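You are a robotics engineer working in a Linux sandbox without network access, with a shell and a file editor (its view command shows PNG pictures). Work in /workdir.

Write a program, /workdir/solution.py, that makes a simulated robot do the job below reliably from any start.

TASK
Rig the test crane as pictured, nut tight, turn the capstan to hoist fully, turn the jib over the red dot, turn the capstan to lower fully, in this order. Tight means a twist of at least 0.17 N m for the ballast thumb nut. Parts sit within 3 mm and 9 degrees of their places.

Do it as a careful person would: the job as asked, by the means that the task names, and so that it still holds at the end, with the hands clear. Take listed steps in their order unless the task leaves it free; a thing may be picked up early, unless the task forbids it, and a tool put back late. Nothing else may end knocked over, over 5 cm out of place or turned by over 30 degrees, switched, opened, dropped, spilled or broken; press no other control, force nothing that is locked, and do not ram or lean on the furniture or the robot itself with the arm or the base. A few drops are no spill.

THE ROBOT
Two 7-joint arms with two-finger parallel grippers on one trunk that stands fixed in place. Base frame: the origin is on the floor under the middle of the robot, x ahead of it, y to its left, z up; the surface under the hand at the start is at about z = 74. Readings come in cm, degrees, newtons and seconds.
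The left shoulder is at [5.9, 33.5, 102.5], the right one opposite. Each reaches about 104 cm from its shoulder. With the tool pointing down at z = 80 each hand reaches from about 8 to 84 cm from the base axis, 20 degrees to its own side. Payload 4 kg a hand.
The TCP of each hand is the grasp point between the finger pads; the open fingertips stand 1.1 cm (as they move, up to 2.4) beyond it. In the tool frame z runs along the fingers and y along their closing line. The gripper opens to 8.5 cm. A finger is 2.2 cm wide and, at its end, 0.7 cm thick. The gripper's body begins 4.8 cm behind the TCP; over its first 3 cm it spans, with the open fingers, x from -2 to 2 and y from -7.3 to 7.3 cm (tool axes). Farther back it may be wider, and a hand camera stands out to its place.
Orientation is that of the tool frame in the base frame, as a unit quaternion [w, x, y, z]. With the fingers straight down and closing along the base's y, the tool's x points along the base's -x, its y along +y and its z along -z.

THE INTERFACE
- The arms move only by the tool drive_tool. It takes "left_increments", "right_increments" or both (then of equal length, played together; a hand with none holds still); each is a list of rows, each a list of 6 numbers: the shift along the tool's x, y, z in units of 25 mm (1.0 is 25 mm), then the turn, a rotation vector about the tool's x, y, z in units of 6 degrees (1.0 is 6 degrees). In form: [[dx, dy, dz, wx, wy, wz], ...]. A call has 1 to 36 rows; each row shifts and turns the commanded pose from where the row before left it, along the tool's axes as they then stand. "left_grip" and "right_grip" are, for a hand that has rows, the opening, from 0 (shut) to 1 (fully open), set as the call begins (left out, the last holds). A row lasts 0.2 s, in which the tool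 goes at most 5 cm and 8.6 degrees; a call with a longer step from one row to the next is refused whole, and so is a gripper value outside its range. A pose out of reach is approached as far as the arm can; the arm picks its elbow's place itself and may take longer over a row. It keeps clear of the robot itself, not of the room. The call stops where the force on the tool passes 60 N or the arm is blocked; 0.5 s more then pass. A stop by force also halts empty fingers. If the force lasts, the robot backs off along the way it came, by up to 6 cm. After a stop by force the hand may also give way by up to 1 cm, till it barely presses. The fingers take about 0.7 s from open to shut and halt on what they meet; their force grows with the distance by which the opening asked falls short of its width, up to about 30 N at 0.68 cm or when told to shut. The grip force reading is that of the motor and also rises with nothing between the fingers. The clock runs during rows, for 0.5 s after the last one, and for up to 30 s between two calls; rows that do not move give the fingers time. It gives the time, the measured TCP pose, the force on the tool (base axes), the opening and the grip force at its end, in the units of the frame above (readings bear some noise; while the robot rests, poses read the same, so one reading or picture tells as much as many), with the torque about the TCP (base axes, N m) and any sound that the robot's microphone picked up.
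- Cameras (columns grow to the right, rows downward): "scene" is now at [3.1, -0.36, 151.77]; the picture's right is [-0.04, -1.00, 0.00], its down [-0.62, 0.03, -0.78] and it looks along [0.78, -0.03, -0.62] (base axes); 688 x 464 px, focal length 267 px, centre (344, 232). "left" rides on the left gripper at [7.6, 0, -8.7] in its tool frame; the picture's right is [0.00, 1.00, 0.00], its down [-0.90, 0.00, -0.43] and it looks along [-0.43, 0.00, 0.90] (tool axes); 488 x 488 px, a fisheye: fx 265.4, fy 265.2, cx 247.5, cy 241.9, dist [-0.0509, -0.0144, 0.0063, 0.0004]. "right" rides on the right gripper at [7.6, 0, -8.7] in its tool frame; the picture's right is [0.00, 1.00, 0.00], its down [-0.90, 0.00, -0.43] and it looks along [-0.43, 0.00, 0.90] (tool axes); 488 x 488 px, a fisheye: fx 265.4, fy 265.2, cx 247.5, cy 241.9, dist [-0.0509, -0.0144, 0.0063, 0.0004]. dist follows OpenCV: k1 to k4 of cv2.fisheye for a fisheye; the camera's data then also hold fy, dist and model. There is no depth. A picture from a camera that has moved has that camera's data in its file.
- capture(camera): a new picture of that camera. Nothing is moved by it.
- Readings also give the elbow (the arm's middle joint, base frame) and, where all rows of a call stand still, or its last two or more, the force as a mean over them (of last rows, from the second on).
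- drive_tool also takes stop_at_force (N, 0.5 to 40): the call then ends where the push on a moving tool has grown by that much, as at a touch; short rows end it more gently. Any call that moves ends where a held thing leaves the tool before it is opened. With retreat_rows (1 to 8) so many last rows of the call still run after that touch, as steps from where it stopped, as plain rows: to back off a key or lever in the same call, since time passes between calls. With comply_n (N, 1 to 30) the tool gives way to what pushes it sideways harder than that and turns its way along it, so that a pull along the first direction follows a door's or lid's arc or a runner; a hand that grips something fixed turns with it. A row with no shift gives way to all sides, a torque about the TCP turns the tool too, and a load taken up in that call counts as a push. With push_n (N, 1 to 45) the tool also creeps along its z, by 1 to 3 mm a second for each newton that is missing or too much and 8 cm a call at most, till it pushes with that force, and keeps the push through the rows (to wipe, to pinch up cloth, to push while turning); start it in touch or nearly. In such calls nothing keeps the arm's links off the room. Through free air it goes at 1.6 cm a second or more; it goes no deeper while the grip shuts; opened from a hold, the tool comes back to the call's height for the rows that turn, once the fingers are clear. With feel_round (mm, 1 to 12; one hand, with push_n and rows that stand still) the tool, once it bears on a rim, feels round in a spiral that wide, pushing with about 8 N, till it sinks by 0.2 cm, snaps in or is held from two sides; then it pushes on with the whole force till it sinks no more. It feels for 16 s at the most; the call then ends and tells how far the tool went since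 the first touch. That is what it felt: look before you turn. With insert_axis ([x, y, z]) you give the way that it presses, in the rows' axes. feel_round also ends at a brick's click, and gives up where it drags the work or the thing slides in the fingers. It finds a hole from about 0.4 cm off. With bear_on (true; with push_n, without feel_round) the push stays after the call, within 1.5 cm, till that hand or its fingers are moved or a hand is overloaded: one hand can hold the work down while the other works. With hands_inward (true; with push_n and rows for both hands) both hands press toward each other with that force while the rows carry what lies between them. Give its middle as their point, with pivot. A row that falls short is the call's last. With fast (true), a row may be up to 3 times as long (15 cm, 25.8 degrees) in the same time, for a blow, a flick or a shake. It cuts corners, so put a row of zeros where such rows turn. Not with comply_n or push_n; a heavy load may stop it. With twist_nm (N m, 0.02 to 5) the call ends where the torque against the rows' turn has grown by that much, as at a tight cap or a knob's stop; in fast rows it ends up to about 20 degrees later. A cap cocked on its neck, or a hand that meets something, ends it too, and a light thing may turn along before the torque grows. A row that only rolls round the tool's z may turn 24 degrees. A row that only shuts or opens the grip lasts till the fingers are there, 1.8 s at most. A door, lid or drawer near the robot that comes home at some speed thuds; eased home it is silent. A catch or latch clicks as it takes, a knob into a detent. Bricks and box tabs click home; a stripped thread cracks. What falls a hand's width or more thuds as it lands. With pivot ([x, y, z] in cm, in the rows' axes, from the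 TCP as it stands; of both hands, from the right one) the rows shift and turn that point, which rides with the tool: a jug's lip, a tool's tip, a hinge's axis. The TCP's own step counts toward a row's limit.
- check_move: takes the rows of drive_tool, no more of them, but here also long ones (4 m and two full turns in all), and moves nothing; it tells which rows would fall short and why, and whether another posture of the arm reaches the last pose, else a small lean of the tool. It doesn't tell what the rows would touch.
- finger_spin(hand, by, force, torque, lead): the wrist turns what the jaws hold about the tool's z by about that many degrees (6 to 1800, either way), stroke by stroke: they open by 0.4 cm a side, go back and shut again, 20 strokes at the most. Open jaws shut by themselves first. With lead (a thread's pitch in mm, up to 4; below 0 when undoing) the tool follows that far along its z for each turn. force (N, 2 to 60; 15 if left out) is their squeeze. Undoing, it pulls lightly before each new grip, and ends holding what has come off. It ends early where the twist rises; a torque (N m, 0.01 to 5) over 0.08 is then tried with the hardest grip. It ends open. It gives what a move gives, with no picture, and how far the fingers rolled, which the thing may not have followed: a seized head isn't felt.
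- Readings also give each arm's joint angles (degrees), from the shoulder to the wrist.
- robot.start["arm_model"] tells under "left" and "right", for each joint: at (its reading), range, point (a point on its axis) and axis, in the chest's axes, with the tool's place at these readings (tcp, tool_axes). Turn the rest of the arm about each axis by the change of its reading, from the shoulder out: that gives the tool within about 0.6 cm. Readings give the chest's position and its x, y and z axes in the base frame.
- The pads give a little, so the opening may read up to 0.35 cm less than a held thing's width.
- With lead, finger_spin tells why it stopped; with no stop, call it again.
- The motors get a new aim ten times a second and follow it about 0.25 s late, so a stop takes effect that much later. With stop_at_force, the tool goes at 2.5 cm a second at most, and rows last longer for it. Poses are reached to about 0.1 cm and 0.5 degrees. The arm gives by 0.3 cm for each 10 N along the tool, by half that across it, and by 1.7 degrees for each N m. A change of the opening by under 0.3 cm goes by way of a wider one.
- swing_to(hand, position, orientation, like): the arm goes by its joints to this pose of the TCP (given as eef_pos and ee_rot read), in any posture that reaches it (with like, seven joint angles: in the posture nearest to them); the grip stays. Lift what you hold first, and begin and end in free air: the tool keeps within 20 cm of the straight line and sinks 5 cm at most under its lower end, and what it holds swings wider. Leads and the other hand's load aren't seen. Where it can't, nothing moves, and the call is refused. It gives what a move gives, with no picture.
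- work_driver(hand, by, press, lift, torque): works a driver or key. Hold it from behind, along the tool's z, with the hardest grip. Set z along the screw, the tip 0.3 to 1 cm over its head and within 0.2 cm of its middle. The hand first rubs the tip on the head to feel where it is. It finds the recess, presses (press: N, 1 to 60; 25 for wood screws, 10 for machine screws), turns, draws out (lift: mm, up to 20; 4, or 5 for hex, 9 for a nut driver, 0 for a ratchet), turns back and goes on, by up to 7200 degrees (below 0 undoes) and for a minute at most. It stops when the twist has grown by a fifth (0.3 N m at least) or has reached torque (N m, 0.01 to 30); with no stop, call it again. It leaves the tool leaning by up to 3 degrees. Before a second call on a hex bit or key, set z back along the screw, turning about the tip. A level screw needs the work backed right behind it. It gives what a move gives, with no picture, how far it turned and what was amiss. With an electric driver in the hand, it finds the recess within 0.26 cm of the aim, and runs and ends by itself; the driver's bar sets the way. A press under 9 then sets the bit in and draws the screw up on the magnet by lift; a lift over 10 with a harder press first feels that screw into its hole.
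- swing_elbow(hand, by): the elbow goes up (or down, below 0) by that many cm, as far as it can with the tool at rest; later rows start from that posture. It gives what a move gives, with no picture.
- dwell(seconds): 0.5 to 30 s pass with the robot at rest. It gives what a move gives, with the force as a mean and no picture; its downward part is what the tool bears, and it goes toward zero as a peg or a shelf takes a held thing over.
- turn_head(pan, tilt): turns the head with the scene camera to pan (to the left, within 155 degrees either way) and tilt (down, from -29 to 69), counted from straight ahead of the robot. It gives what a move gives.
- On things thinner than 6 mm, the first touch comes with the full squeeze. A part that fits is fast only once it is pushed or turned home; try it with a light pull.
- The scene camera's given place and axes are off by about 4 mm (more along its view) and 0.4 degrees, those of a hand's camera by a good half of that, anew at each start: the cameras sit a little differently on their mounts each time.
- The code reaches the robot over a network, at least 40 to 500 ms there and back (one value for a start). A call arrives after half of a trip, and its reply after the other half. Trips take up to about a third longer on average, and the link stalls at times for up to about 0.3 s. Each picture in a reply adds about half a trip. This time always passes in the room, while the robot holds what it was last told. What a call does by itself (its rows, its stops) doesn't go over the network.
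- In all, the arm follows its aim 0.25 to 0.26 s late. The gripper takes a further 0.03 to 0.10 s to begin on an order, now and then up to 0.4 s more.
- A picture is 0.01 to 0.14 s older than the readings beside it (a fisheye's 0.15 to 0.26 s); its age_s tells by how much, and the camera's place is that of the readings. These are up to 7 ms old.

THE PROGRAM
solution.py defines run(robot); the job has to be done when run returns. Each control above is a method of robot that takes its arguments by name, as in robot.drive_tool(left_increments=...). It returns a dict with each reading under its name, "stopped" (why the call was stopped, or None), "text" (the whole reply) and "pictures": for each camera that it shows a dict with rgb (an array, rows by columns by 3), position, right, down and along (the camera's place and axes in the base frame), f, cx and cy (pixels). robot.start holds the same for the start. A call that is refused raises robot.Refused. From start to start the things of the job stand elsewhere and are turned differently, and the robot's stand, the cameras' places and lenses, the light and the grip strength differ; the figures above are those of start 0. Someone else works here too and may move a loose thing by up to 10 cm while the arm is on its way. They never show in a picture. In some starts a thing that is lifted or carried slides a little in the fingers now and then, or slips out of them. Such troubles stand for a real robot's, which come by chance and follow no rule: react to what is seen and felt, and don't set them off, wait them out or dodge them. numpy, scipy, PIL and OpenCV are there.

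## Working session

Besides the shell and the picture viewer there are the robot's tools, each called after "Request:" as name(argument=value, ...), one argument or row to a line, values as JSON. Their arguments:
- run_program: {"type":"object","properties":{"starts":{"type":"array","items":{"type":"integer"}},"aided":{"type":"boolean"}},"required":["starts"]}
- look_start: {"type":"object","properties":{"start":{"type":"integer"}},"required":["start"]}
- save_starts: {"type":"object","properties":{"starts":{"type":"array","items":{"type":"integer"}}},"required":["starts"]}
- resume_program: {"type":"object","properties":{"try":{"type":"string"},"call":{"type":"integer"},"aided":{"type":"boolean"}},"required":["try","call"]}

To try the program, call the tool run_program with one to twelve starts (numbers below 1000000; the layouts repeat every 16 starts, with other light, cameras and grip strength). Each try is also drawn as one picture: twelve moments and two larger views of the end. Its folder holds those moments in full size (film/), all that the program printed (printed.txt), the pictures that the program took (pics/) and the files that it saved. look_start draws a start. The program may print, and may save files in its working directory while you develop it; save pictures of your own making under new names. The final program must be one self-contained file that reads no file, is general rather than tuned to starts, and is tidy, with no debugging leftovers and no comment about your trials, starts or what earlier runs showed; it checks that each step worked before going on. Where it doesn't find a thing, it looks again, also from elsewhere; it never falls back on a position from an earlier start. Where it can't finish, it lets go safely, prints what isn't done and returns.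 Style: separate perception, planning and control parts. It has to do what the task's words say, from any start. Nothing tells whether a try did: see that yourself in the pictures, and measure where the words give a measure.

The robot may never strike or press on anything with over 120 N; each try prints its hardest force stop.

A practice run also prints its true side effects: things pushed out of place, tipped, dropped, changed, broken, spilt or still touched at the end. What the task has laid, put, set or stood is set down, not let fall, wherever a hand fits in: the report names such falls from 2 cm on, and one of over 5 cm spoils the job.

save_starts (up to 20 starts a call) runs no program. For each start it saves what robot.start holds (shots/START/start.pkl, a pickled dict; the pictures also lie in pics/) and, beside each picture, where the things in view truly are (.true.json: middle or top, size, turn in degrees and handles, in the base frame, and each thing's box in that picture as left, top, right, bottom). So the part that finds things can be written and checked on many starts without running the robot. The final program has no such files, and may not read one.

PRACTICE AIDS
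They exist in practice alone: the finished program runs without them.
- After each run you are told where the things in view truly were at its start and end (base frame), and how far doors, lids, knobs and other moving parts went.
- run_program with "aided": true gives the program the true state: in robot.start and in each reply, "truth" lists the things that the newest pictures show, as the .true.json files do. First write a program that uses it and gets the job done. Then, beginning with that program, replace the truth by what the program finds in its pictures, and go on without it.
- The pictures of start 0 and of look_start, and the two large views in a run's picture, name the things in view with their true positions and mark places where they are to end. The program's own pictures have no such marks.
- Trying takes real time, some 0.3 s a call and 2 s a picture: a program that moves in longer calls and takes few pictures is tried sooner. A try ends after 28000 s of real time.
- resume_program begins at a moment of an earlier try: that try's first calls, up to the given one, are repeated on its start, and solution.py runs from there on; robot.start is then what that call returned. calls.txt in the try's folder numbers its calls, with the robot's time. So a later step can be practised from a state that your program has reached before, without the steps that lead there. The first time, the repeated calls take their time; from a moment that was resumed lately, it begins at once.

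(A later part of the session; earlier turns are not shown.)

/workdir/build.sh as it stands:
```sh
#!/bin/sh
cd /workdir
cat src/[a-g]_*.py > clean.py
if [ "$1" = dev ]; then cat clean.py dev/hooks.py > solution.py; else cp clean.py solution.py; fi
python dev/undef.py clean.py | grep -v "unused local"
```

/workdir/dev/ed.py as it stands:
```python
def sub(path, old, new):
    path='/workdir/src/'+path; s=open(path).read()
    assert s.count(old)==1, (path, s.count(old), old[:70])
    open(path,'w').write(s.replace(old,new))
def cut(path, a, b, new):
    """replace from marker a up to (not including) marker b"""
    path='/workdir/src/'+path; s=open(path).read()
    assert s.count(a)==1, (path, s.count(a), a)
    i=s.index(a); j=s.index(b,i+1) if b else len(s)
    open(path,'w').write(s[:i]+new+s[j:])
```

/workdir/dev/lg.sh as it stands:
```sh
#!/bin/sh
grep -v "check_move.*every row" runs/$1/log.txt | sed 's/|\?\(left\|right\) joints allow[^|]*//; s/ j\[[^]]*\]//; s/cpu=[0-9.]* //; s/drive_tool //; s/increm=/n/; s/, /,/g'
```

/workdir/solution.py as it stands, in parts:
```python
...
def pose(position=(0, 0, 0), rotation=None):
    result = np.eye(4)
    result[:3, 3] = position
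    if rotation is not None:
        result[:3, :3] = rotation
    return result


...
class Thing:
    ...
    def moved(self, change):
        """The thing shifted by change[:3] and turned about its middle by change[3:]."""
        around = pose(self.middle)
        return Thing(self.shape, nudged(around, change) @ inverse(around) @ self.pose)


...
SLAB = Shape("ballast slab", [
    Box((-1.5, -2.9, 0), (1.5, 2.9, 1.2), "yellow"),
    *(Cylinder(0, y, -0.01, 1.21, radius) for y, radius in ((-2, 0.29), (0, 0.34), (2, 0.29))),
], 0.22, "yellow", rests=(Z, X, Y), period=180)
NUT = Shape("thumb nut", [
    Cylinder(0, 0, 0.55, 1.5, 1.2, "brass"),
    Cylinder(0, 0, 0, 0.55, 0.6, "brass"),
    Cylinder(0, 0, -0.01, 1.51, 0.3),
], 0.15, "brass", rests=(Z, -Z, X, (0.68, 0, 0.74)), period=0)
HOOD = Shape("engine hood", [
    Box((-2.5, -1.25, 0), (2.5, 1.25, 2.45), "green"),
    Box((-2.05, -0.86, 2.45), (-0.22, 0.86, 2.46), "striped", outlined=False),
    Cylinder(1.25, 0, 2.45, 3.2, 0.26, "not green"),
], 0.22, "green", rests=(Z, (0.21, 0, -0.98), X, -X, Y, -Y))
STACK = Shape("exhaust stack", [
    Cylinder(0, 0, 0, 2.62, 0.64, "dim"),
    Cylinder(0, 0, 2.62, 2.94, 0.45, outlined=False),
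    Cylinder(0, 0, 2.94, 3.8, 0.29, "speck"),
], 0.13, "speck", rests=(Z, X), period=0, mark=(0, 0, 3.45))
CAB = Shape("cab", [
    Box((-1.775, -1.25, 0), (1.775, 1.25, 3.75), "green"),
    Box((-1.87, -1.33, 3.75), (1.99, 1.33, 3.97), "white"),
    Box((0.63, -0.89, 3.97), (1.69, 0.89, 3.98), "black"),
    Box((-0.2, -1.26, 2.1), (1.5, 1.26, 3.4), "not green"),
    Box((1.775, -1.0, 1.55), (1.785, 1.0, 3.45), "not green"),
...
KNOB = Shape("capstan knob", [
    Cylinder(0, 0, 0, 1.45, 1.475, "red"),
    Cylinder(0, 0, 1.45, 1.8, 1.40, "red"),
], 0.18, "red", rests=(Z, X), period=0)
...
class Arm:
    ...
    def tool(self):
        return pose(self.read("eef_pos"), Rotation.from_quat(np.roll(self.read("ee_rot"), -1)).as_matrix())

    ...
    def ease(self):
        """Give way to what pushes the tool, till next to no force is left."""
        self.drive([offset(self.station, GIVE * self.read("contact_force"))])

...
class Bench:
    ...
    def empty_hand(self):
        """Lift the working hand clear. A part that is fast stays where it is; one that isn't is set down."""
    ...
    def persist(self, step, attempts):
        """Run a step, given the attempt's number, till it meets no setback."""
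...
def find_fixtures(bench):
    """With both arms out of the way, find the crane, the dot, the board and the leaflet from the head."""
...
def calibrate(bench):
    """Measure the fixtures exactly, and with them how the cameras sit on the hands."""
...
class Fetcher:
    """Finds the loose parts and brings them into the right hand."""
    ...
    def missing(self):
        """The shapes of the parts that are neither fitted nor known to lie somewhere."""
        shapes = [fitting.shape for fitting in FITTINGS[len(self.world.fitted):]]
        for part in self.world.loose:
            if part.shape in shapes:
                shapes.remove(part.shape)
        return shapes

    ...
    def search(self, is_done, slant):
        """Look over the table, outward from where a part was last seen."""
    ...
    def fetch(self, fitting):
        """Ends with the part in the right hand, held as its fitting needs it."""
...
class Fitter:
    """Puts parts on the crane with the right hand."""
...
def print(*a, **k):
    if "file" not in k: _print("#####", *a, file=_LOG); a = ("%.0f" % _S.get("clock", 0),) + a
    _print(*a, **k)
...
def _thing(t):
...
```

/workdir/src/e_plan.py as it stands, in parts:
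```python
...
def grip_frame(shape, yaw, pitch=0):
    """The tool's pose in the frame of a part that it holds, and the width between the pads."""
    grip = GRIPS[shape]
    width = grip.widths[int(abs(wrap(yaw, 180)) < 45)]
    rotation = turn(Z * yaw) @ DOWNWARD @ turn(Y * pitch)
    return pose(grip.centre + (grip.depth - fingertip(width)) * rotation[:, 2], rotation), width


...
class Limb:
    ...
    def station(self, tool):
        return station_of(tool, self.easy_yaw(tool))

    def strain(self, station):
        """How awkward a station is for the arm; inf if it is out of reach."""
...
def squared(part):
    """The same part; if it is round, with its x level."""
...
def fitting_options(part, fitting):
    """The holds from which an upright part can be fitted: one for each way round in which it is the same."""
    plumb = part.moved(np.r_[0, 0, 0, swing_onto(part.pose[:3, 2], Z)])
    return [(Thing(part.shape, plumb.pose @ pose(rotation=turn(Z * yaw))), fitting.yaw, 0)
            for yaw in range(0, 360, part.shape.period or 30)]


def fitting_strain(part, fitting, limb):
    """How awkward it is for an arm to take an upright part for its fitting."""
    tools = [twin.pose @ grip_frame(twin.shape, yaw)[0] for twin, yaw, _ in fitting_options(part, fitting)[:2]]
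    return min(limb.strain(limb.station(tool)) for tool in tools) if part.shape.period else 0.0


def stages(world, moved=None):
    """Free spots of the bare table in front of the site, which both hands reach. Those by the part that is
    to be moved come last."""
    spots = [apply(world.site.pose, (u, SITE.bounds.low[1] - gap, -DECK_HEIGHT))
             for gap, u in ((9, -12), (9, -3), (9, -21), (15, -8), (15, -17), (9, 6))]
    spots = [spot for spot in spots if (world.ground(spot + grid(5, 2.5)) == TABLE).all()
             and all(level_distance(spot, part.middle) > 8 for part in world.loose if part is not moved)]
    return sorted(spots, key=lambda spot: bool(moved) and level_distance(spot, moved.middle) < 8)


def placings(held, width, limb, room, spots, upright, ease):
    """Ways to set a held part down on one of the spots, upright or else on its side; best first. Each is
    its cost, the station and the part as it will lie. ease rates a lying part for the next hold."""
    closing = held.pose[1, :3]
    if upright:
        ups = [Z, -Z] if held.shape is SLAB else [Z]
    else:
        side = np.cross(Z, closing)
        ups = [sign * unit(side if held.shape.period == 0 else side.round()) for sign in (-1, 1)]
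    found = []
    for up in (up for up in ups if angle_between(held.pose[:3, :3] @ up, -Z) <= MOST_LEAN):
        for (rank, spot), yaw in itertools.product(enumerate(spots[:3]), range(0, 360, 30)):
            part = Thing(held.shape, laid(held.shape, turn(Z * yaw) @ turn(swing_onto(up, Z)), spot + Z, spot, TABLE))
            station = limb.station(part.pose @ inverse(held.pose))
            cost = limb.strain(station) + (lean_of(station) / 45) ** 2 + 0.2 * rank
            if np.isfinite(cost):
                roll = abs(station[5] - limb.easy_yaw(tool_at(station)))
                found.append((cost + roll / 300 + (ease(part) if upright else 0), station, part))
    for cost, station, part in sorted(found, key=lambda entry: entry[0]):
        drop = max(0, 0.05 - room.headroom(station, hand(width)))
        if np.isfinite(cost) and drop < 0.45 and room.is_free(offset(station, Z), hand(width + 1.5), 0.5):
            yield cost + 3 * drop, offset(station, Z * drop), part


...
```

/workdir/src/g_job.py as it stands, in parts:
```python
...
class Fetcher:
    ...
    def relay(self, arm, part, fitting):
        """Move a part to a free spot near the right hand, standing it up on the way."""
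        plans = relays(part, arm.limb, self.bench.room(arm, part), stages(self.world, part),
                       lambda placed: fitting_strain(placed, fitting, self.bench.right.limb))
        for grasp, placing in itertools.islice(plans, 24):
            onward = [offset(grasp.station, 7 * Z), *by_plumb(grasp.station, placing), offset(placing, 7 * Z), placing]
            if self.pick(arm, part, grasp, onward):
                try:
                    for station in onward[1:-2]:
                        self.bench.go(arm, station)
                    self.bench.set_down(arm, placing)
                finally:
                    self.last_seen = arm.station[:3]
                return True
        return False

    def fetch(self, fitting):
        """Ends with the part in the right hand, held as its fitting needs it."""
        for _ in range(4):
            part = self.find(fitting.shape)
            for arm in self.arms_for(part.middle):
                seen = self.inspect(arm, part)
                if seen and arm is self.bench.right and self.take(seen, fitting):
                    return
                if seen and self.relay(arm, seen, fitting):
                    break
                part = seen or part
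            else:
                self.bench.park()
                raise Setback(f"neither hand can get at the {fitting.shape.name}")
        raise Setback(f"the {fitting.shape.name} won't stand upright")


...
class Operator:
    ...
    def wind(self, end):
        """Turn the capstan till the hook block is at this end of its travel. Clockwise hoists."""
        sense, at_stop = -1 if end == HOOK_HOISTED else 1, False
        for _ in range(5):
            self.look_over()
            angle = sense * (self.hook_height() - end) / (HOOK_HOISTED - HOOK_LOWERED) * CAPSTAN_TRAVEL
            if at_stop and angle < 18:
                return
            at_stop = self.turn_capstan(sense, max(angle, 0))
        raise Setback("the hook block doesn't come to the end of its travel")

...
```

```bash
cd /workdir; for d in runs/014_*; do echo $d; grep "finger_spin" $d/log.txt | sed 's/|\?\(left\|right\) joints allow[^|]*//; s/cpu=[0-9.]* //; s/ j\[[^]]*\]//; s/.*finger_spin r//; s/F\[[^]]*\] //' | cut -c1-260; done
```

```text
runs/014_start101
 by=720.0 lead=1.0 torque=0.24 -> [62.44, -13.5, 87.36, 0.81, -0.0, 269.84] M[-0.03, 0.0, 0.0] w3.68 fingers rolled: 720.0|strokes: 5
 by=720.0 lead=1.0 torque=0.24 -> [62.51, -13.45, 87.2, 0.32, -0.0, 270.0] M[0.01, -0.01, 0.0] w3.52 fingers rolled: 720.0|strokes: 5
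 by=720.0 lead=1.0 torque=0.24 -> [62.47, -13.4, 86.99, -0.02, 0.57, -70.05] M[-0.01, -0.03, 0.0] w3.52 fingers rolled: 572.0|strokes: 5|stopped: the twist at the wrist rose to the torque asked for
runs/014_start102
 by=720.0 lead=1.0 torque=0.24 -> [57.14, -13.37, 87.34, 0.24, 0.08, 270.32] M[-0.02, -0.02, -0.02] w3.55 fingers rolled: 720.0|strokes: 5
 by=720.0 lead=1.0 torque=0.24 -> [57.17, -13.57, 87.15, 0.33, -0.32, 270.65] M[-0.02, 0.0, -0.06] w3.55 fingers rolled: 720.0|strokes: 5
 by=720.0 lead=1.0 torque=0.24 -> [57.37, -13.47, 86.87, 0.17, 0.3, -59.08] M[-0.03, 0.03, 0.0] w3.50 fingers rolled: 556.0|strokes: 5|stopped: the twist at the wrist rose to the torque asked for
runs/014_start103
 by=720.0 lead=1.0 torque=0.24 -> [62.49, -3.5, 87.28, 0.65, 0.33, -89.84] M[-0.03, 0.0, -0.05] w3.56 fingers rolled: 720.0|strokes: 5
 by=720.0 lead=1.0 torque=0.24 -> [62.46, -3.52, 87.13, -0.32, 0.49, 269.35] M[-0.02, 0.0, 0.02] w3.58 fingers rolled: 720.0|strokes: 5
 by=720.0 lead=1.0 torque=0.24 -> [62.55, -3.49, 86.97, 0.28, 0.23, -63.18] M[-0.06, 0.02, -0.01] w3.58 fingers rolled: 562.0|strokes: 5|stopped: the twist at the wrist rose to the torque asked for
runs/014_start104
 by=720.0 lead=1.0 torque=0.24 -> [57.49, -3.51, 87.3, 0.4, -0.24, 269.68] M[0.01, -0.02, 0.02] w3.54 fingers rolled: 720.0|strokes: 5
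 by=720.0 lead=1.0 torque=0.24 -> [57.48, -3.53, 87.08, 0.73, -0.41, 269.84] M[0.0, -0.02, 0.01] w3.68 fingers rolled: 720.0|strokes: 5
 by=720.0 lead=1.0 torque=0.24 -> [57.52, -3.46, 87.03, 0.08, 0.35, -62.1] M[0.01, -0.01, 0.02] w3.68 fingers rolled: 561.0|strokes: 5|stopped: the twist at the wrist rose to the torque asked for
runs/014_start105
 by=720.0 lead=1.0 torque=0.24 -> [57.47, -8.51, 87.35, -0.24, 0.4, 270.16] M[-0.01, 0.01, 0.03] w3.73 fingers rolled: 720.0|strokes: 5
 by=720.0 lead=1.0 torque=0.24 -> [57.51, -8.52, 87.12, 0.49, 0.16, 270.49] M[0.02, 0.0, -0.01] w3.73 fingers rolled: 720.0|strokes: 5
 by=720.0 lead=1.0 torque=0.24 -> [57.48, -8.47, 87.09, -0.04, 0.32, -74.79] M[0.01, 0.01, -0.01] w3.69 fingers rolled: 572.0|strokes: 5|stopped: the twist at the wrist rose to the torque asked for
runs/014_start106
 by=720.0 lead=1.0 torque=0.24 -> [62.48, -8.49, 87.38, 0.16, -0.0, 269.68] M[-0.01, 0.03, 0.0] w3.57 fingers rolled: 720.0|strokes: 5
 by=720.0 lead=1.0 torque=0.24 -> [62.51, -8.49, 87.19, 0.41, 0.24, 269.68] M[0.02, 0.0, 0.0] w3.62 fingers rolled: 720.0|strokes: 5
 by=720.0 lead=1.0 torque=0.24 -> [62.56, -8.46, 86.91, -0.46, -0.23, -72.59] M[-0.04, 0.01, 0.03] w3.54 fingers rolled: 561.0|strokes: 5|stopped: the twist at the wrist rose to the torque asked for
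runs/014_start108
 by=720.0 lead=1.0 torque=0.24 -> [57.51, -3.47, 87.24, 0.41, 0.57, 269.84] M[0.01, 0.02, 0.03] w3.58 fingers rolled: 720.0|strokes: 5
 by=720.0 lead=1.0 torque=0.24 -> [57.5, -3.45, 87.02, 0.0, 0.65, 269.68] M[0.01, -0.03, -0.01] w3.54 fingers rolled: 720.0|strokes: 5
 by=720.0 lead=1.0 torque=0.24 -> [57.49, -3.51, 86.9, -0.23, 0.78, -57.39] M[-0.01, 0.0, 0.03] w3.59 fingers rolled: 536.0|strokes: 5|stopped: the twist at the wrist rose to the torque asked for
runs/014_start109
 by=720.0 lead=1.0 torque=0.24 -> [62.46, -3.49, 87.25, 0.24, -0.41, 269.6] M[0.0, -0.03, -0.01] w3.56 fingers rolled: 720.0|strokes: 5
 by=720.0 lead=1.0 torque=0.24 -> [62.47, -3.44, 87.04, 0.32, 0.0, -89.84] M[-0.02, 0.0, 0.01] w3.70 fingers rolled: 720.0|strokes: 5
 by=720.0 lead=1.0 torque=0.24 -> [62.56, -3.51, 86.82, -0.14, -0.18, -73.74] M[0.03, 0.02, 0.0] w3.62 fingers rolled: 562.0|strokes: 5|stopped: the twist at the wrist rose to the torque asked for
runs/014_start110
 by=720.0 lead=1.0 torque=0.24 -> [62.44, -3.52, 87.31, 0.32, -0.0, 269.35] M[0.01, -0.02, -0.05] w3.57 fingers rolled: 720.0|strokes: 5
 by=720.0 lead=1.0 torque=0.24 -> [62.46, -3.54, 87.23, 0.49, 0.0, -89.84] M[0.03, -0.01, 0.01] w3.57 fingers rolled: 720.0|strokes: 5
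 by=720.0 lead=1.0 torque=0.24 -> [62.56, -3.51, 87.04, 0.09, 0.46, -51.18] M[-0.01, -0.02, 0.01] w3.57 fingers rolled: 536.0|strokes: 5|stopped: the twist at the wrist rose to the torque asked for
runs/014_start111
 by=720.0 lead=1.0 torque=0.24 -> [57.53, -3.5, 87.21, -0.08, 0.24, 269.84] M[0.0, 0.0, 0.02] w3.63 fingers rolled: 720.0|strokes: 5
 by=720.0 lead=1.0 torque=0.24 -> [57.5, -3.54, 87.23, 0.49, -0.0, -90.16] M[0.02, -0.03, -0.03] w3.59 fingers rolled: 720.0|strokes: 5
 by=720.0 lead=1.0 torque=0.24 -> [57.47, -3.45, 87.17, 0.13, 0.19, -67.73] M[-0.02, 0.0, -0.02] w3.62 fingers rolled: 562.0|strokes: 5|stopped: the twist at the wrist rose to the torque asked for
runs/014_start98
 by=720.0 lead=1.0 torque=0.24 -> [62.49, -3.51, 87.21, 0.57, -0.41, 269.6] M[0.0, -0.03, 0.0] w3.55 fingers rolled: 720.0|strokes: 5
 by=720.0 lead=1.0 torque=0.24 -> [62.53, -3.52, 87.26, -0.49, 0.65, -90.0] M[0.0, -0.01, -0.01] w3.55 fingers rolled: 720.0|strokes: 5
 by=720.0 lead=1.0 torque=0.24 -> [62.51, -3.52, 86.98, -0.04, 0.16, -64.93] M[0.0, 0.03, 0.0] w3.55 fingers rolled: 562.0|strokes: 5|stopped: the twist at the wrist rose to the torque asked for
runs/014_start99
 by=720.0 lead=1.0 torque=0.24 -> [62.45, -8.46, 87.37, 0.81, -0.16, 270.16] M[0.0, 0.03, 0.01] w3.58 fingers rolled: 720.0|strokes: 5
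 by=720.0 lead=1.0 torque=0.24 -> [62.53, -8.5, 87.03, 0.57, 0.24, 270.0] M[0.05, 0.01, 0.0] w3.52 fingers rolled: 720.0|strokes: 5
 by=720.0 lead=1.0 torque=0.24 -> [62.58, -8.45, 86.82, 0.19, 0.55, -60.0] M[0.0, 0.02, 0.05] w3.52 fingers rolled: 562.0|strokes: 5|stopped: the twist at the wrist rose to the torque asked for
```

```bash
cd /workdir; cat > dev/flip.py <<'E'

# ---- overturning experiment ----
FITTINGS = (FITTINGS[7], *FITTINGS[4:7], FITTINGS[3], *FITTINGS[:3])
_flips = {KNOB: 2, NUT: 2, STACK: 1, HOOD: 2, CAB: 2, SLAB: 0}
_old_examine = examine
def examine(part, views, world):
    seen = _old_examine(part, views, world)
    if seen and _flips[seen.shape]:
        _flips[seen.shape] -= 1
        z = seen.pose[:3, 2]
        axis = seen.pose[:3, 0] if seen.tilt < 45 else Z
        print("FLIP", seen.shape.name, round(seen.tilt))
        return seen.moved(np.r_[0, 0, 0, 180 * axis])
    if seen: print("SEEN", _thing(seen))
    return seen
def job(bench):
    yield "finding the crane"
    bench.persist(lambda _: find_fixtures(bench), 2)
    bench.persist(lambda _: calibrate(bench), 3)
    fetcher = Fetcher(bench)
    bench.persist(lambda _: fetcher.search(lambda: not fetcher.missing(), 26), 3)
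    fitter = Fitter(bench, fetcher)
    for fitting in FITTINGS[:4]:
        yield f"fitting the {fitting.shape.name}"
        try: bench.persist(functools.partial(fitter.fit, fitting), 1)
        except (Setback, LookupError) as e:
            print("GAVE UP", e); bench.empty_hand()
    yield "nut"
    bench.persist(lambda _: fetcher.fetch(FITTINGS[4]), 5)
E
./build.sh dev; cat dev/flip.py >> solution.py; export OMP_NUM_THREADS=1 OPENBLAS_NUM_THREADS=1; (python3 dev/mock.py 0 2>&1 | tail -42 | cut -c1-130) & (python3 dev/mock.py 6 > /tmp/o6 2>&1 ); wait; tail -40 /tmp/o6 | cut -c1-130
```

```text
unused globals ['run']
long lines []
8 parts
0 Now finding the crane.
56 Now fitting the capstan knob.
63 FLIP capstan knob 0
88 FLIP capstan knob 90
120 SEEN capstan knob [43.5, 3.5, 74.95] yaw -120.0 tilt 180.0
153 SEEN capstan knob [43.5, -5.5, 75.58] yaw 60.0 tilt 90.0
177 Setback: the capstan knob won't stand upright.
182 SEEN capstan knob [43.5, -14.5, 74.89] yaw 120.0 tilt 0.0
207 Now fitting the engine hood.
217 FLIP engine hood 0
254 FLIP engine hood 90
282 SEEN engine hood [43.5, -14.5, 76.52] yaw 134.7 tilt 90.0
310 SEEN engine hood [43.5, 3.5, 75.75] yaw -60.0 tilt 0.0
334 Now fitting the exhaust stack.
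343 FLIP exhaust stack 0
375 SEEN exhaust stack [42.72, -6.84, 74.76] yaw -30.0 tilt 90.0
406 SEEN exhaust stack [43.5, 3.5, 76.0] yaw -60.0 tilt 0.0
431 Now fitting the cab.
439 FLIP cab 0
473 FLIP cab 90
504 SEEN cab [43.5, -14.5, 75.94] yaw 90.0 tilt 180.0
531 SEEN cab [43.5, 3.5, 75.95] yaw 124.2 tilt 90.0
555 Setback: the cab won't stand upright.
560 SEEN cab [43.5, -5.5, 76.09] yaw 90.0 tilt 0.0
588 Now nut.
596 FLIP thumb nut 0
626 FLIP thumb nut 90
655 SEEN thumb nut [43.5, 3.5, 74.76] yaw 90.0 tilt 180.0
678 SEEN thumb nut [43.5, -5.5, 75.2] yaw 30.0 tilt 90.0
696 Setback: the thumb nut won't stand upright.
703 SEEN thumb nut [43.5, 3.5, 74.89] yaw -30.0 tilt 0.0
714 The crane is rigged and tested.
728 calls 601 pics 98 cpu 56
over 131
557 SEEN cab [38.5, -19.5, 75.35] yaw -30.0 tilt 90.0
574 SEEN cab [38.5, -10.5, 75.43] yaw -30.0 tilt 90.0
591 SEEN cab [38.5, -19.5, 75.43] yaw -30.0 tilt 90.0
607 SEEN cab [38.5, -10.5, 75.43] yaw -30.0 tilt 90.0
621 Setback: the cab won't stand upright.
625 SEEN cab [38.5, -19.5, 75.43] yaw -30.0 tilt 90.0
642 SEEN cab [38.5, -10.5, 75.43] yaw -30.0 tilt 90.0
659 SEEN cab [38.5, -19.5, 75.43] yaw -30.0 tilt 90.0
675 SEEN cab [38.5, -10.5, 75.43] yaw -30.0 tilt 90.0
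689 Setback: the cab won't stand upright.
693 SEEN cab [38.5, -19.5, 75.43] yaw -30.0 tilt 90.0
710 SEEN cab [38.5, -10.5, 75.43] yaw -30.0 tilt 90.0
727 SEEN cab [38.5, -19.5, 75.35] yaw -30.0 tilt 90.0
744 SEEN cab [38.5, -10.5, 75.35] yaw -30.0 tilt 90.0
758 Setback: the cab won't stand upright.
762 SEEN cab [38.5, -19.5, 75.43] yaw -30.0 tilt 90.0
779 SEEN cab [38.5, -10.5, 75.43] yaw -30.0 tilt 90.0
795 SEEN cab [38.5, -19.5, 75.35] yaw -30.0 tilt 90.0
812 SEEN cab [38.5, -10.5, 75.43] yaw -30.0 tilt 90.0
826 Setback: the cab won't stand upright.
830 SEEN cab [38.5, -19.5, 75.35] yaw -30.0 tilt 90.0
847 SEEN cab [38.5, -10.5, 75.35] yaw -30.0 tilt 90.0
863 SEEN cab [38.5, -19.5, 75.43] yaw -30.0 tilt 90.0
880 SEEN cab [38.5, -10.5, 75.35] yaw -30.0 tilt 90.0
895 Setback: the cab won't stand upright.
899 SEEN cab [38.5, -19.5, 75.35] yaw -30.0 tilt 90.0
916 SEEN cab [38.5, -10.5, 75.35] yaw -30.0 tilt 90.0
932 SEEN cab [38.5, -19.5, 75.43] yaw -30.0 tilt 90.0
949 SEEN cab [38.5, -10.5, 75.35] yaw -30.0 tilt 90.0
963 Setback: the cab won't stand upright.
963 Setback: the cab won't stand upright.
963 GAVE UP the cab won't stand upright
965 Now nut.
971 FLIP thumb nut 0
1006 FLIP thumb nut 90
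1026 SEEN thumb nut [38.5, -1.5, 75.3] yaw 150.0 tilt 90.0
1058 SEEN thumb nut [38.5, -28.5, 74.89] yaw 90.0 tilt 0.0
1070 The crane is rigged and tested.
1085 calls 1072 pics 173 cpu 70
over 198
```

```bash
cd /workdir; cat > /tmp/edit3.py <<'E'
from ed import *
cut('e_plan.py','def fitting_strain(','def stages(','''def next_strain(part, fitting, limb):
    """How awkward it is for an arm to take a part for its fitting or, if it lies, to stand it up."""
    if part.tilt > 45:
        options = itertools.product([squared(part)], range(0, 360, 90), (-45, 45))
    elif part.shape.period:
        options = fitting_options(part, fitting)
    else:
        return 0.0
    tools = [twin.pose @ grip_frame(twin.shape, yaw, pitch)[0] for twin, yaw, pitch in options]
    return min(5, *(limb.strain(limb.station(tool)) for tool in tools if tool[2, 2] < -0.5))


''')
sub('e_plan.py','(ease(part) if upright else 0)','ease(part)')
sub('e_plan.py','ease rates a lying part for the next hold.','ease rates the part so placed for the next hold.')
sub('g_job.py','fitting_strain(placed','next_strain(placed')
sub('g_job.py','''        for _ in range(4):
            part = self.find''','''        for _ in range(5):
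            part = self.find''')
E
PYTHONPATH=dev python3 /tmp/edit3.py; ./build.sh dev; cat dev/flip.py >> solution.py; export OMP_NUM_THREADS=1 OPENBLAS_NUM_THREADS=1; (python3 dev/mock.py 8 2>&1 | tail -42 | cut -c1-130) & (python3 dev/mock.py 6 > /tmp/o6 2>&1 ); wait; tail -40 /tmp/o6 | cut -c1-130; grep -B3 -m1 -A3 "J7 OVER" /tmp/mock6/log.txt | cut -c1-200
```

```text
unused globals ['run']
long lines []
8 parts
0 Now finding the crane.
57 Now fitting the capstan knob.
65 FLIP capstan knob 20
93 FLIP capstan knob 90
120 SEEN capstan knob [38.5, -0.5, 74.95] yaw 20.0 tilt 180.0
143 SEEN capstan knob [38.5, -0.5, 75.5] yaw 60.0 tilt 90.0
170 SEEN capstan knob [38.5, -9.5, 74.89] yaw 150.0 tilt 0.0
195 Now fitting the engine hood.
202 FLIP engine hood 0
234 FLIP engine hood 90
257 SEEN engine hood [38.5, -9.5, 76.6] yaw -88.1 tilt 90.0
283 SEEN engine hood [38.5, -0.5, 76.52] yaw 102.2 tilt 90.0
306 SEEN engine hood [38.5, -0.5, 75.7] yaw -60.0 tilt 0.0
331 Now fitting the exhaust stack.
340 FLIP exhaust stack 0
369 SEEN exhaust stack [39.28, -1.84, 74.76] yaw 30.0 tilt 90.0
394 SEEN exhaust stack [32.5, 4.5, 75.92] yaw -30.0 tilt 0.0
421 Now fitting the cab.
425 FLIP cab 90
456 FLIP cab 180
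483 SEEN cab [38.5, 8.5, 75.95] yaw 155.9 tilt 90.0
513 SEEN cab [38.5, -0.5, 76.09] yaw 180.0 tilt 0.0
538 Now nut.
547 FLIP thumb nut 0
582 FLIP thumb nut 90
601 SEEN thumb nut [38.5, -9.5, 75.3] yaw 150.0 tilt 90.0
619 SEEN thumb nut [38.5, -0.5, 75.3] yaw 90.0 tilt 90.0
646 SEEN thumb nut [38.5, 8.5, 74.86] yaw 60.0 tilt 0.0
657 The crane is rigged and tested.
673 calls 585 pics 99 cpu 57
over 0
8 parts
0 Now finding the crane.
57 Now fitting the capstan knob.
64 FLIP capstan knob 0
98 FLIP capstan knob 90
122 SEEN capstan knob [38.5, -28.5, 75.01] yaw -60.0 tilt 180.0
145 SEEN capstan knob [38.5, -10.5, 75.58] yaw -30.0 tilt 90.0
169 SEEN capstan knob [38.5, -19.5, 74.94] yaw 60.0 tilt 0.0
193 Now fitting the engine hood.
196 FLIP engine hood 0
220 FLIP engine hood 90
244 SEEN engine hood [38.5, -19.5, 75.35] yaw 150.0 tilt 90.0
262 SEEN engine hood [38.5, -10.5, 75.35] yaw -150.0 tilt 90.0
293 SEEN engine hood [38.5, -1.5, 75.67] yaw 60.0 tilt 0.0
317 Now fitting the exhaust stack.
329 FLIP exhaust stack 0
361 SEEN exhaust stack [37.72, -11.84, 74.7] yaw -30.0 tilt 90.0
381 SEEN exhaust stack [40.05, -1.5, 74.74] yaw -90.0 tilt 90.0
412 SEEN exhaust stack [38.5, -10.5, 76.0] yaw -0.0 tilt 0.0
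438 Now fitting the cab.
447 FLIP cab 0
477 FLIP cab 90
508 SEEN cab [38.5, -1.5, 75.94] yaw 90.0 tilt 180.0
538 SEEN cab [38.5, -10.5, 75.35] yaw 60.0 tilt 90.0
560 SEEN cab [38.5, -1.5, 75.94] yaw 60.0 tilt 0.0
591 Now nut.
600 FLIP thumb nut 0
635 FLIP thumb nut 90
655 SEEN thumb nut [38.5, -19.5, 75.22] yaw 150.0 tilt 90.0
673 SEEN thumb nut [38.5, -10.5, 75.3] yaw -150.0 tilt 90.0
700 SEEN thumb nut [38.5, -1.5, 74.89] yaw -90.0 tilt 0.0
709 The crane is rigged and tested.
722 calls 628 pics 105 cpu 61
over 127
##### Now finding the crane.
J7 OVER right -186.40451730571897
J7 OVER right -186.40451730571897
J7 OVER right -186.40451730571897
J7 OVER right -186.40451730571897
```

```bash
cd /workdir; cat > /tmp/edit3.py <<'E'
from ed import *
sub('e_plan.py','    if part.tilt > 45:\n        options','    if 45 < part.tilt < 135:\n        options')
sub('e_plan.py','min(5, *(limb.strain(limb.station(tool)) for tool in tools if tool[2, 2] < -0.5))','min([5] + [limb.strain(limb.station(tool)) for tool in tools if tool[2, 2] < -0.5])')
E
PYTHONPATH=dev python3 /tmp/edit3.py; ./build.sh dev; cat dev/flip.py >> solution.py
```

```text
unused globals ['run']
long lines []
```

Request:
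run_program(
  starts=[0,6,9],
  aided=true,
)

```text
start 0: the program ran to its end; ended at 1360 s after 892 calls; force stops 0; side effects: none; picture: runs/017_start0/film.png
truly, at the start (base frame, cm): ballast slab middle [70.3, 23.1, 75.2], turned -77.0 degrees; ballast slab middle [78.9, 13.3, 75.1], turned 43.0 degrees; ballast slab middle [61.4, 22.7, 75.2], turned -125.0 degrees; ballast thumb nut middle [54.7, 16.5, 75.3], turned -48.0 degrees; engine hood middle [77.4, 23.6, 76.2], turned -2.0 degrees; exhaust stack middle [67.6, 17.0, 76.5], turned -147.0 degrees; crane cab middle [54.3, 23.8, 76.6], turned -95.0 degrees; capstan knob middle [50.2, 8.2, 74.9], turned -119.0 degrees; capstan middle [62.5, -14.1, 82.1], turned to -0.0 degrees (shut 0.0, open 300.0); jib middle [62.5, -18.4, 83.7], turned to 0.0 degrees (shut 0.0, open 170.0); hook block middle [62.5, -32.3, 80.0], slid to -0.0 (shut -0.1, open 8.2); crane test site middle [66.0, -17.5, 77.0], turned -90.0 degrees; crane parts board middle [66.0, 14.5, 74.7], turned -90.0 degrees; yellow duster middle [58.5, 55.8, 75.6]; blue club t-shirt middle [60.5, -51.5, 77.1]; blue bench towel middle [44.5, 59.0, 75.6]
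truly, at the end (base frame, cm): ballast slab middle [70.3, 23.1, 75.2], turned -78.0 degrees; ballast slab middle [78.9, 13.3, 75.1], turned 43.0 degrees; ballast slab middle [61.4, 22.7, 75.2], turned -125.0 degrees; ballast thumb nut middle [43.4, 3.6, 74.7], turned 103.0 degrees; engine hood middle [43.5, -5.2, 75.6], turned -30.0 degrees; exhaust stack middle [43.4, -14.2, 75.9], turned 16.0 degrees; crane cab middle [54.3, -5.9, 77.4], turned -124.0 degrees; capstan knob middle [61.9, -14.2, 84.8], turned -90.0 degrees; capstan middle [61.9, -14.2, 82.1], turned to -0.0 degrees (shut 0.0, open 300.0); jib middle [62.7, -18.4, 83.7], turned to 10.6 degrees (shut 0.0, open 170.0); blue bench towel middle [44.5, 59.0, 75.6]; blue club t-shirt middle [60.5, -51.5, 77.1]; yellow duster middle [58.5, 55.8, 75.6]; hook block middle [65.3, -32.0, 80.0], slid to -0.0 (shut -0.1, open 8.2)
truly, parts that move: capstan turns from 0 (shut) to 300 (open) degrees: -0 at the start, -0 to 0.8 on the way, -0 at the end; jib turns from 0 (shut) to 170 (open) degrees: 0 at the start, 0 to 12.4 on the way, 10.6 at the end; hook block slides from -1 (shut) to 82 (open) mm: -0 at the start, -0 to 0.2 on the way, -0 at the end; hoist rope turns from -60 (shut) to 60 (open) degrees: -0 at the start, -0.2 to 0.4 on the way, 0.1 at the end
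0 Now finding the crane.
96 Now fitting the capstan knob.
114 FLIP capstan knob 0
124 Setback: the capstan knob has been moved.
152 FLIP capstan knob 0
191 SEEN capstan knob [43.4, -5.86, 75.54] yaw 151.2 tilt 89.9 ERR [-0.0, 0.04, 0.04] tyaw 61.0 ttilt 90
224 SEEN capstan knob [43.68, -14.26, 74.94] yaw -6.1 tilt 0.0 ERR [-0.02, 0.04, 0.04] tyaw -15.0 ttilt 0
259 Now fitting the engine hood.
273 FLIP engine hood 1
330 FLIP engine hood 90
366 SEEN engine hood [43.53, -14.41, 76.42] yaw -64.5 tilt 89.9 ERR [0.03, -0.01, -0.08] tyaw 61.0 ttilt 90
410 SEEN engine hood [43.44, 3.55, 75.53] yaw -60.1 tilt 0.1 ERR [-0.06, -0.05, -0.07] tyaw -60.0 ttilt 0
427 Setback: the engine hood has slid in the fingers.
427 GAVE UP the engine hood has slid in the fingers
440 Now fitting the exhaust stack.
451 FLIP exhaust stack 0
463 Setback: the exhaust stack has been moved.
482 SEEN exhaust stack [67.63, 16.93, 76.46] yaw 5.5 tilt 0.0 ERR [0.03, -0.07, -0.04] tyaw -147.0 ttilt 0
523 SEEN exhaust stack [43.65, -14.55, 75.97] yaw 2.8 tilt 0.0 ERR [0.05, -0.05, 0.07] tyaw 57.0 ttilt 0
1079 Setback: the exhaust stack didn't find its peg.
1079 GAVE UP the exhaust stack didn't find its peg
1093 Now fitting the cab.
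1106 FLIP cab 1
1116 Setback: the cab has been moved.
1128 FLIP cab 0
1137 Setback: the cab has been moved.
1148 SEEN cab [54.25, 23.66, 76.68] yaw -94.5 tilt 0.2 ERR [-0.05, -0.04, 0.08] tyaw -95.0 ttilt 0
1189 SEEN cab [43.54, 3.37, 75.98] yaw -150.2 tilt 0.1 ERR [-0.06, -0.03, -0.02] tyaw -150.0 ttilt 0
1206 Setback: the cab slipped out of the right hand.
1206 GAVE UP the cab slipped out of the right hand
1207 Now nut.
1221 FLIP thumb nut 0
1270 FLIP thumb nut 90
1297 SEEN thumb nut [43.71, 3.57, 75.19] yaw -59.2 tilt 90.1 ERR [0.01, -0.03, -0.01] tyaw -150.0 ttilt 90
1328 SEEN thumb nut [43.42, -23.61, 74.78] yaw -8.7 tilt 0.0 ERR [0.02, -0.01, 0.08] tyaw -135.0 ttilt 0
1339 The crane is rigged and tested.
1360 calls 892 pics 87 cpu 122

start 6: the program ran to its end; ended at 894 s after 643 calls; force stops 0; side effects: none; picture: runs/017_start6/film.png
truly, at the start (base frame, cm): ballast slab middle [54.2, 25.2, 74.6], turned -65.0 degrees; ballast slab middle [54.2, 6.0, 75.2], turned 106.0 degrees; ballast slab middle [42.4, 12.3, 74.6], turned 31.0 degrees; ballast thumb nut middle [60.7, 17.6, 75.3], turned -128.0 degrees; engine hood middle [43.4, 4.0, 75.6], turned 67.0 degrees; exhaust stack middle [70.6, 4.8, 76.5], turned 97.0 degrees; crane cab middle [66.2, 9.2, 76.6], turned 44.0 degrees; capstan knob middle [75.9, 3.5, 74.9], turned -177.0 degrees; capstan middle [57.5, -19.1, 82.1], turned to -0.0 degrees (shut 0.0, open 300.0); jib middle [57.5, -23.4, 83.7], turned to 0.0 degrees (shut 0.0, open 170.0); hoist rope middle [57.5, -37.3, 93.6], turned to -0.0 degrees (shut -60.0, open 60.0); hook block middle [57.5, -37.3, 80.0], slid to -0.0 (shut -0.1, open 8.2); blue club t-shirt middle [55.5, -56.5, 77.1]; crane test site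 middle [61.0, -22.5, 77.0], turned -90.0 degrees; crane parts board middle [61.0, 9.5, 74.7], turned -90.0 degrees
truly, at the end (base frame, cm): ballast slab middle [54.2, 25.2, 74.6], turned -65.0 degrees; ballast slab middle [54.2, 6.0, 75.2], turned 106.0 degrees; ballast slab middle [42.4, 12.3, 74.6], turned 31.0 degrees; ballast thumb nut middle [38.6, -1.3, 74.7], turned 165.0 degrees; engine hood middle [61.3, -24.4, 82.3], turned -89.0 degrees; exhaust stack middle [61.4, -25.6, 85.0], turned 46.0 degrees; crane cab middle [53.9, -25.3, 82.7], turned -89.0 degrees; capstan knob middle [57.4, -19.1, 84.8], turned 105.0 degrees; capstan middle [57.4, -19.1, 82.1], turned to -0.0 degrees (shut 0.0, open 300.0); jib middle [57.6, -23.4, 83.7], turned to 1.0 degrees (shut 0.0, open 170.0); hoist rope middle [57.8, -37.3, 93.6], turned to -0.1 degrees (shut -60.0, open 60.0); blue bench towel middle [39.5, 54.0, 75.6]; hook block middle [57.7, -37.3, 80.0], slid to -0.0 (shut -0.1, open 8.2); yellow duster middle [53.5, 50.9, 75.6]; blue club t-shirt middle [55.5, -56.5, 77.1]; crane test site middle [61.0, -22.5, 77.0], turned -90.0 degrees
truly, parts that move: capstan turns from 0 (shut) to 300 (open) degrees: -0 at the start, -0 to -0 on the way, -0 at the end; jib turns from 0 (shut) to 170 (open) degrees: 0 at the start, 0 to 1 on the way, 1 at the end; hoist rope turns from -60 (shut) to 60 (open) degrees: -0 at the start, -0.1 to -0 on the way, -0.1 at the end; hook block slides from -1 (shut) to 82 (open) mm: -0 at the start, -0 to -0 on the way, -0 at the end
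0 Now finding the crane.
95 Now fitting the capstan knob.
105 FLIP capstan knob 0
115 Setback: the capstan knob has been moved.
134 FLIP capstan knob 0
166 SEEN capstan knob [38.43, -10.62, 75.54] yaw 150.1 tilt 90.1 ERR [0.03, -0.02, 0.04] tyaw -120.0 ttilt 90
194 SEEN capstan knob [38.38, -28.26, 74.91] yaw 4.5 tilt 0.0 ERR [0.08, -0.06, 0.01] tyaw -75.0 ttilt 0
229 Now fitting the engine hood.
236 FLIP engine hood 0
255 Setback: the engine hood slipped out of the right hand.
266 FLIP engine hood 0
297 SEEN engine hood [38.48, -10.32, 75.21] yaw 59.7 tilt 90.2 ERR [0.08, -0.02, -0.09] tyaw 60.0 ttilt 90
327 SEEN engine hood [38.64, -1.39, 75.5] yaw 60.2 tilt 0.3 ERR [0.04, 0.01, -0.1] tyaw 60.0 ttilt 0
364 Now fitting the exhaust stack.
382 FLIP exhaust stack 0
427 SEEN exhaust stack [36.52, -11.27, 74.49] yaw 85.0 tilt 90.0 ERR [0.12, -0.07, -0.21] tyaw 151.0 ttilt 90
454 SEEN exhaust stack [40.05, -1.35, 74.45] yaw 4.9 tilt 89.9 ERR [-0.15, 0.05, -0.25] tyaw 90.0 ttilt 90
490 SEEN exhaust stack [38.36, -10.06, 75.87] yaw 3.3 tilt 0.0 ERR [-0.04, 0.04, -0.03] tyaw 139.0 ttilt 0
526 Now fitting the cab.
539 FLIP cab 0
549 Setback: the cab has been moved.
561 FLIP cab 0
571 Setback: the cab has been moved.
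584 SEEN cab [66.27, 9.22, 76.46] yaw 44.0 tilt 1.6 ERR [0.07, 0.02, -0.14] tyaw 44.0 ttilt 0
621 SEEN cab [38.59, -10.63, 75.94] yaw 120.1 tilt 0.2 ERR [-0.01, -0.03, -0.06] tyaw 120.0 ttilt 0
655 Now nut.
667 FLIP thumb nut 0
719 FLIP thumb nut 90
746 SEEN thumb nut [38.72, -19.29, 75.17] yaw -117.3 tilt 90.1 ERR [0.02, 0.01, -0.03] tyaw 150.0 ttilt 90
771 SEEN thumb nut [38.6, -10.48, 75.17] yaw 31.7 tilt 90.1 ERR [-0.0, 0.02, -0.03] tyaw -149.0 ttilt 90
789 Setback: the thumb nut slipped out of the right hand.
790 Setback: the right arm was stopped (stopped in row 3 (right hand): the held thing left the tool; the commanded pose is now the measured one).
799 SEEN thumb nut [38.82, -18.84, 74.8] yaw -178.1 tilt 180.0 ERR [0.02, -0.04, 0.1] tyaw -89.0 ttilt 180
832 SEEN thumb nut [38.71, -1.16, 75.26] yaw -32.1 tilt 89.9 ERR [0.01, 0.04, 0.06] tyaw -120.0 ttilt 90
865 SEEN thumb nut [38.7, -10.54, 74.75] yaw -0.4 tilt 0.0 ERR [-0.0, -0.04, 0.05] tyaw -75.0 ttilt 0
876 The crane is rigged and tested.
894 calls 643 pics 110 cpu 145

start 9: the program ran to its end; ended at 970 s after 631 calls; force stops 0; side effects: none; picture: runs/017_start9/film.png
truly, at the start (base frame, cm): ballast slab middle [75.3, 24.6, 74.9], turned -10.0 degrees; ballast slab middle [45.9, 21.6, 74.9], turned -67.0 degrees; ballast slab middle [67.4, 12.2, 75.2], turned 42.0 degrees; ballast thumb nut middle [44.8, 27.4, 74.7], turned -30.0 degrees; engine hood middle [56.0, 10.1, 76.2], turned -111.0 degrees; exhaust stack middle [65.6, 18.5, 76.5], turned 36.0 degrees; crane cab middle [47.6, 4.4, 76.4], turned 156.0 degrees; capstan knob middle [66.0, 24.5, 75.5], turned 65.0 degrees; capstan middle [57.5, -14.1, 82.1], turned to -0.0 degrees (shut 0.0, open 300.0);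 jib middle [57.5, -18.4, 83.7], turned to 0.0 degrees (shut 0.0, open 170.0); hoist rope middle [57.5, -32.3, 93.6], turned to -0.0 degrees (shut -60.0, open 60.0); hook block middle [57.5, -32.3, 80.0], slid to -0.0 (shut -0.1, open 8.2); crane test site middle [61.0, -17.5, 77.0], turned -90.0 degrees; crane parts board middle [61.0, 14.5, 74.7], turned -90.0 degrees; blue club t-shirt middle [55.5, -51.5, 77.1]
truly, at the end (base frame, cm): ballast slab middle [75.3, 24.6, 74.9], turned -10.0 degrees; ballast slab middle [45.9, 21.6, 74.9], turned -67.0 degrees; ballast slab middle [67.4, 12.2, 75.2], turned 42.0 degrees; ballast thumb nut middle [38.5, -5.6, 74.7], turned 45.0 degrees; engine hood middle [61.7, -18.6, 82.3], turned -78.0 degrees; exhaust stack middle [62.0, -19.8, 85.0], turned -20.0 degrees; crane cab middle [54.6, -21.0, 82.7], turned -77.0 degrees; capstan knob middle [56.8, -14.2, 84.8], turned -31.0 degrees; capstan middle [56.8, -14.2, 82.1], turned to 0.3 degrees (shut 0.0, open 300.0); jib middle [57.8, -18.4, 83.7], turned to 12.8 degrees (shut 0.0, open 170.0); blue bench towel middle [39.5, 59.0, 75.6]; blue club t-shirt middle [55.5, -51.5, 77.1]; yellow duster middle [53.5, 55.8, 75.6]; hook block middle [60.8, -31.9, 80.1], slid to 0.01 (shut -0.1, open 8.2)
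truly, parts that move: capstan turns from 0 (shut) to 300 (open) degrees: -0 at the start, -0 to 0.4 on the way, 0.3 at the end; jib turns from 0 (shut) to 170 (open) degrees: 0 at the start, 0 to 12.9 on the way, 12.8 at the end; hoist rope turns from -60 (shut) to 60 (open) degrees: -0 at the start, -0.1 to 0.6 on the way, 0.1 at the end; hook block slides from -1 (shut) to 82 (open) mm: -0 at the start, -0 to 0.1 on the way, 0.1 at the end
0 Now finding the crane.
96 Now fitting the capstan knob.
103 FLIP capstan knob 0
147 FLIP capstan knob 90
180 SEEN capstan knob [38.63, -14.3, 74.93] yaw -176.3 tilt 180.0 ERR [0.03, 0.0, -0.07] tyaw 11.0 ttilt 180
212 SEEN capstan knob [38.57, -5.31, 75.48] yaw -121.1 tilt 90.0 ERR [0.07, -0.01, -0.02] tyaw 60.0 ttilt 90
246 SEEN capstan knob [38.56, -14.4, 74.91] yaw -2.5 tilt 0.0 ERR [0.06, 0.0, 0.01] tyaw 165.0 ttilt 0
278 Now fitting the engine hood.
292 FLIP engine hood 0
342 FLIP engine hood 90
377 SEEN engine hood [38.83, -13.68, 76.49] yaw -157.8 tilt 90.1 ERR [0.33, 0.72, -0.01] tyaw 60.0 ttilt 90
410 SEEN engine hood [38.27, 4.24, 75.36] yaw -60.2 tilt 167.9 ERR [-0.03, 0.04, 0.06] tyaw -60.0 ttilt 167
450 SEEN engine hood [38.51, -5.33, 76.52] yaw -176.9 tilt 89.9 ERR [0.01, 0.07, 0.02] tyaw -30.0 ttilt 90
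481 Setback: the engine hood won't stand upright.
489 SEEN engine hood [38.58, -14.34, 76.52] yaw 18.2 tilt 90.0 ERR [-0.02, -0.04, 0.02] tyaw 60.0 ttilt 90
522 SEEN engine hood [32.79, -0.41, 75.46] yaw -29.7 tilt 0.1 ERR [-0.01, -0.01, -0.14] tyaw -30.0 ttilt 0
560 Now fitting the exhaust stack.
571 FLIP exhaust stack 0
586 Setback: the exhaust stack has been moved.
601 SEEN exhaust stack [65.64, 18.43, 76.61] yaw 7.4 tilt 0.0 ERR [0.04, -0.07, 0.11] tyaw 36.0 ttilt 0
632 SEEN exhaust stack [38.68, -5.3, 75.98] yaw 1.4 tilt 0.0 ERR [-0.02, -0.1, 0.08] tyaw 58.0 ttilt 0
666 Now fitting the cab.
672 FLIP cab 12
688 Setback: the cab has been moved.
716 FLIP cab 12
728 Setback: the cab has been moved.
757 SEEN cab [47.58, 4.32, 76.44] yaw 156.4 tilt 11.7 ERR [-0.02, -0.08, 0.04] tyaw 156.0 ttilt 12
782 SEEN cab [38.55, -5.41, 76.0] yaw 149.4 tilt 0.3 ERR [0.05, -0.01, -0.0] tyaw 150.0 ttilt 0
818 Now nut.
832 FLIP thumb nut 0
880 FLIP thumb nut 90
904 SEEN thumb nut [38.94, -5.5, 75.19] yaw -86.1 tilt 90.0 ERR [0.04, -0.0, -0.01] tyaw -179.0 ttilt 90
942 SEEN thumb nut [38.81, 3.54, 74.78] yaw -124.8 tilt 0.2 ERR [0.01, 0.04, 0.08] tyaw 40.0 ttilt 0
952 The crane is rigged and tested.
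970 calls 631 pics 109 cpu 157
```

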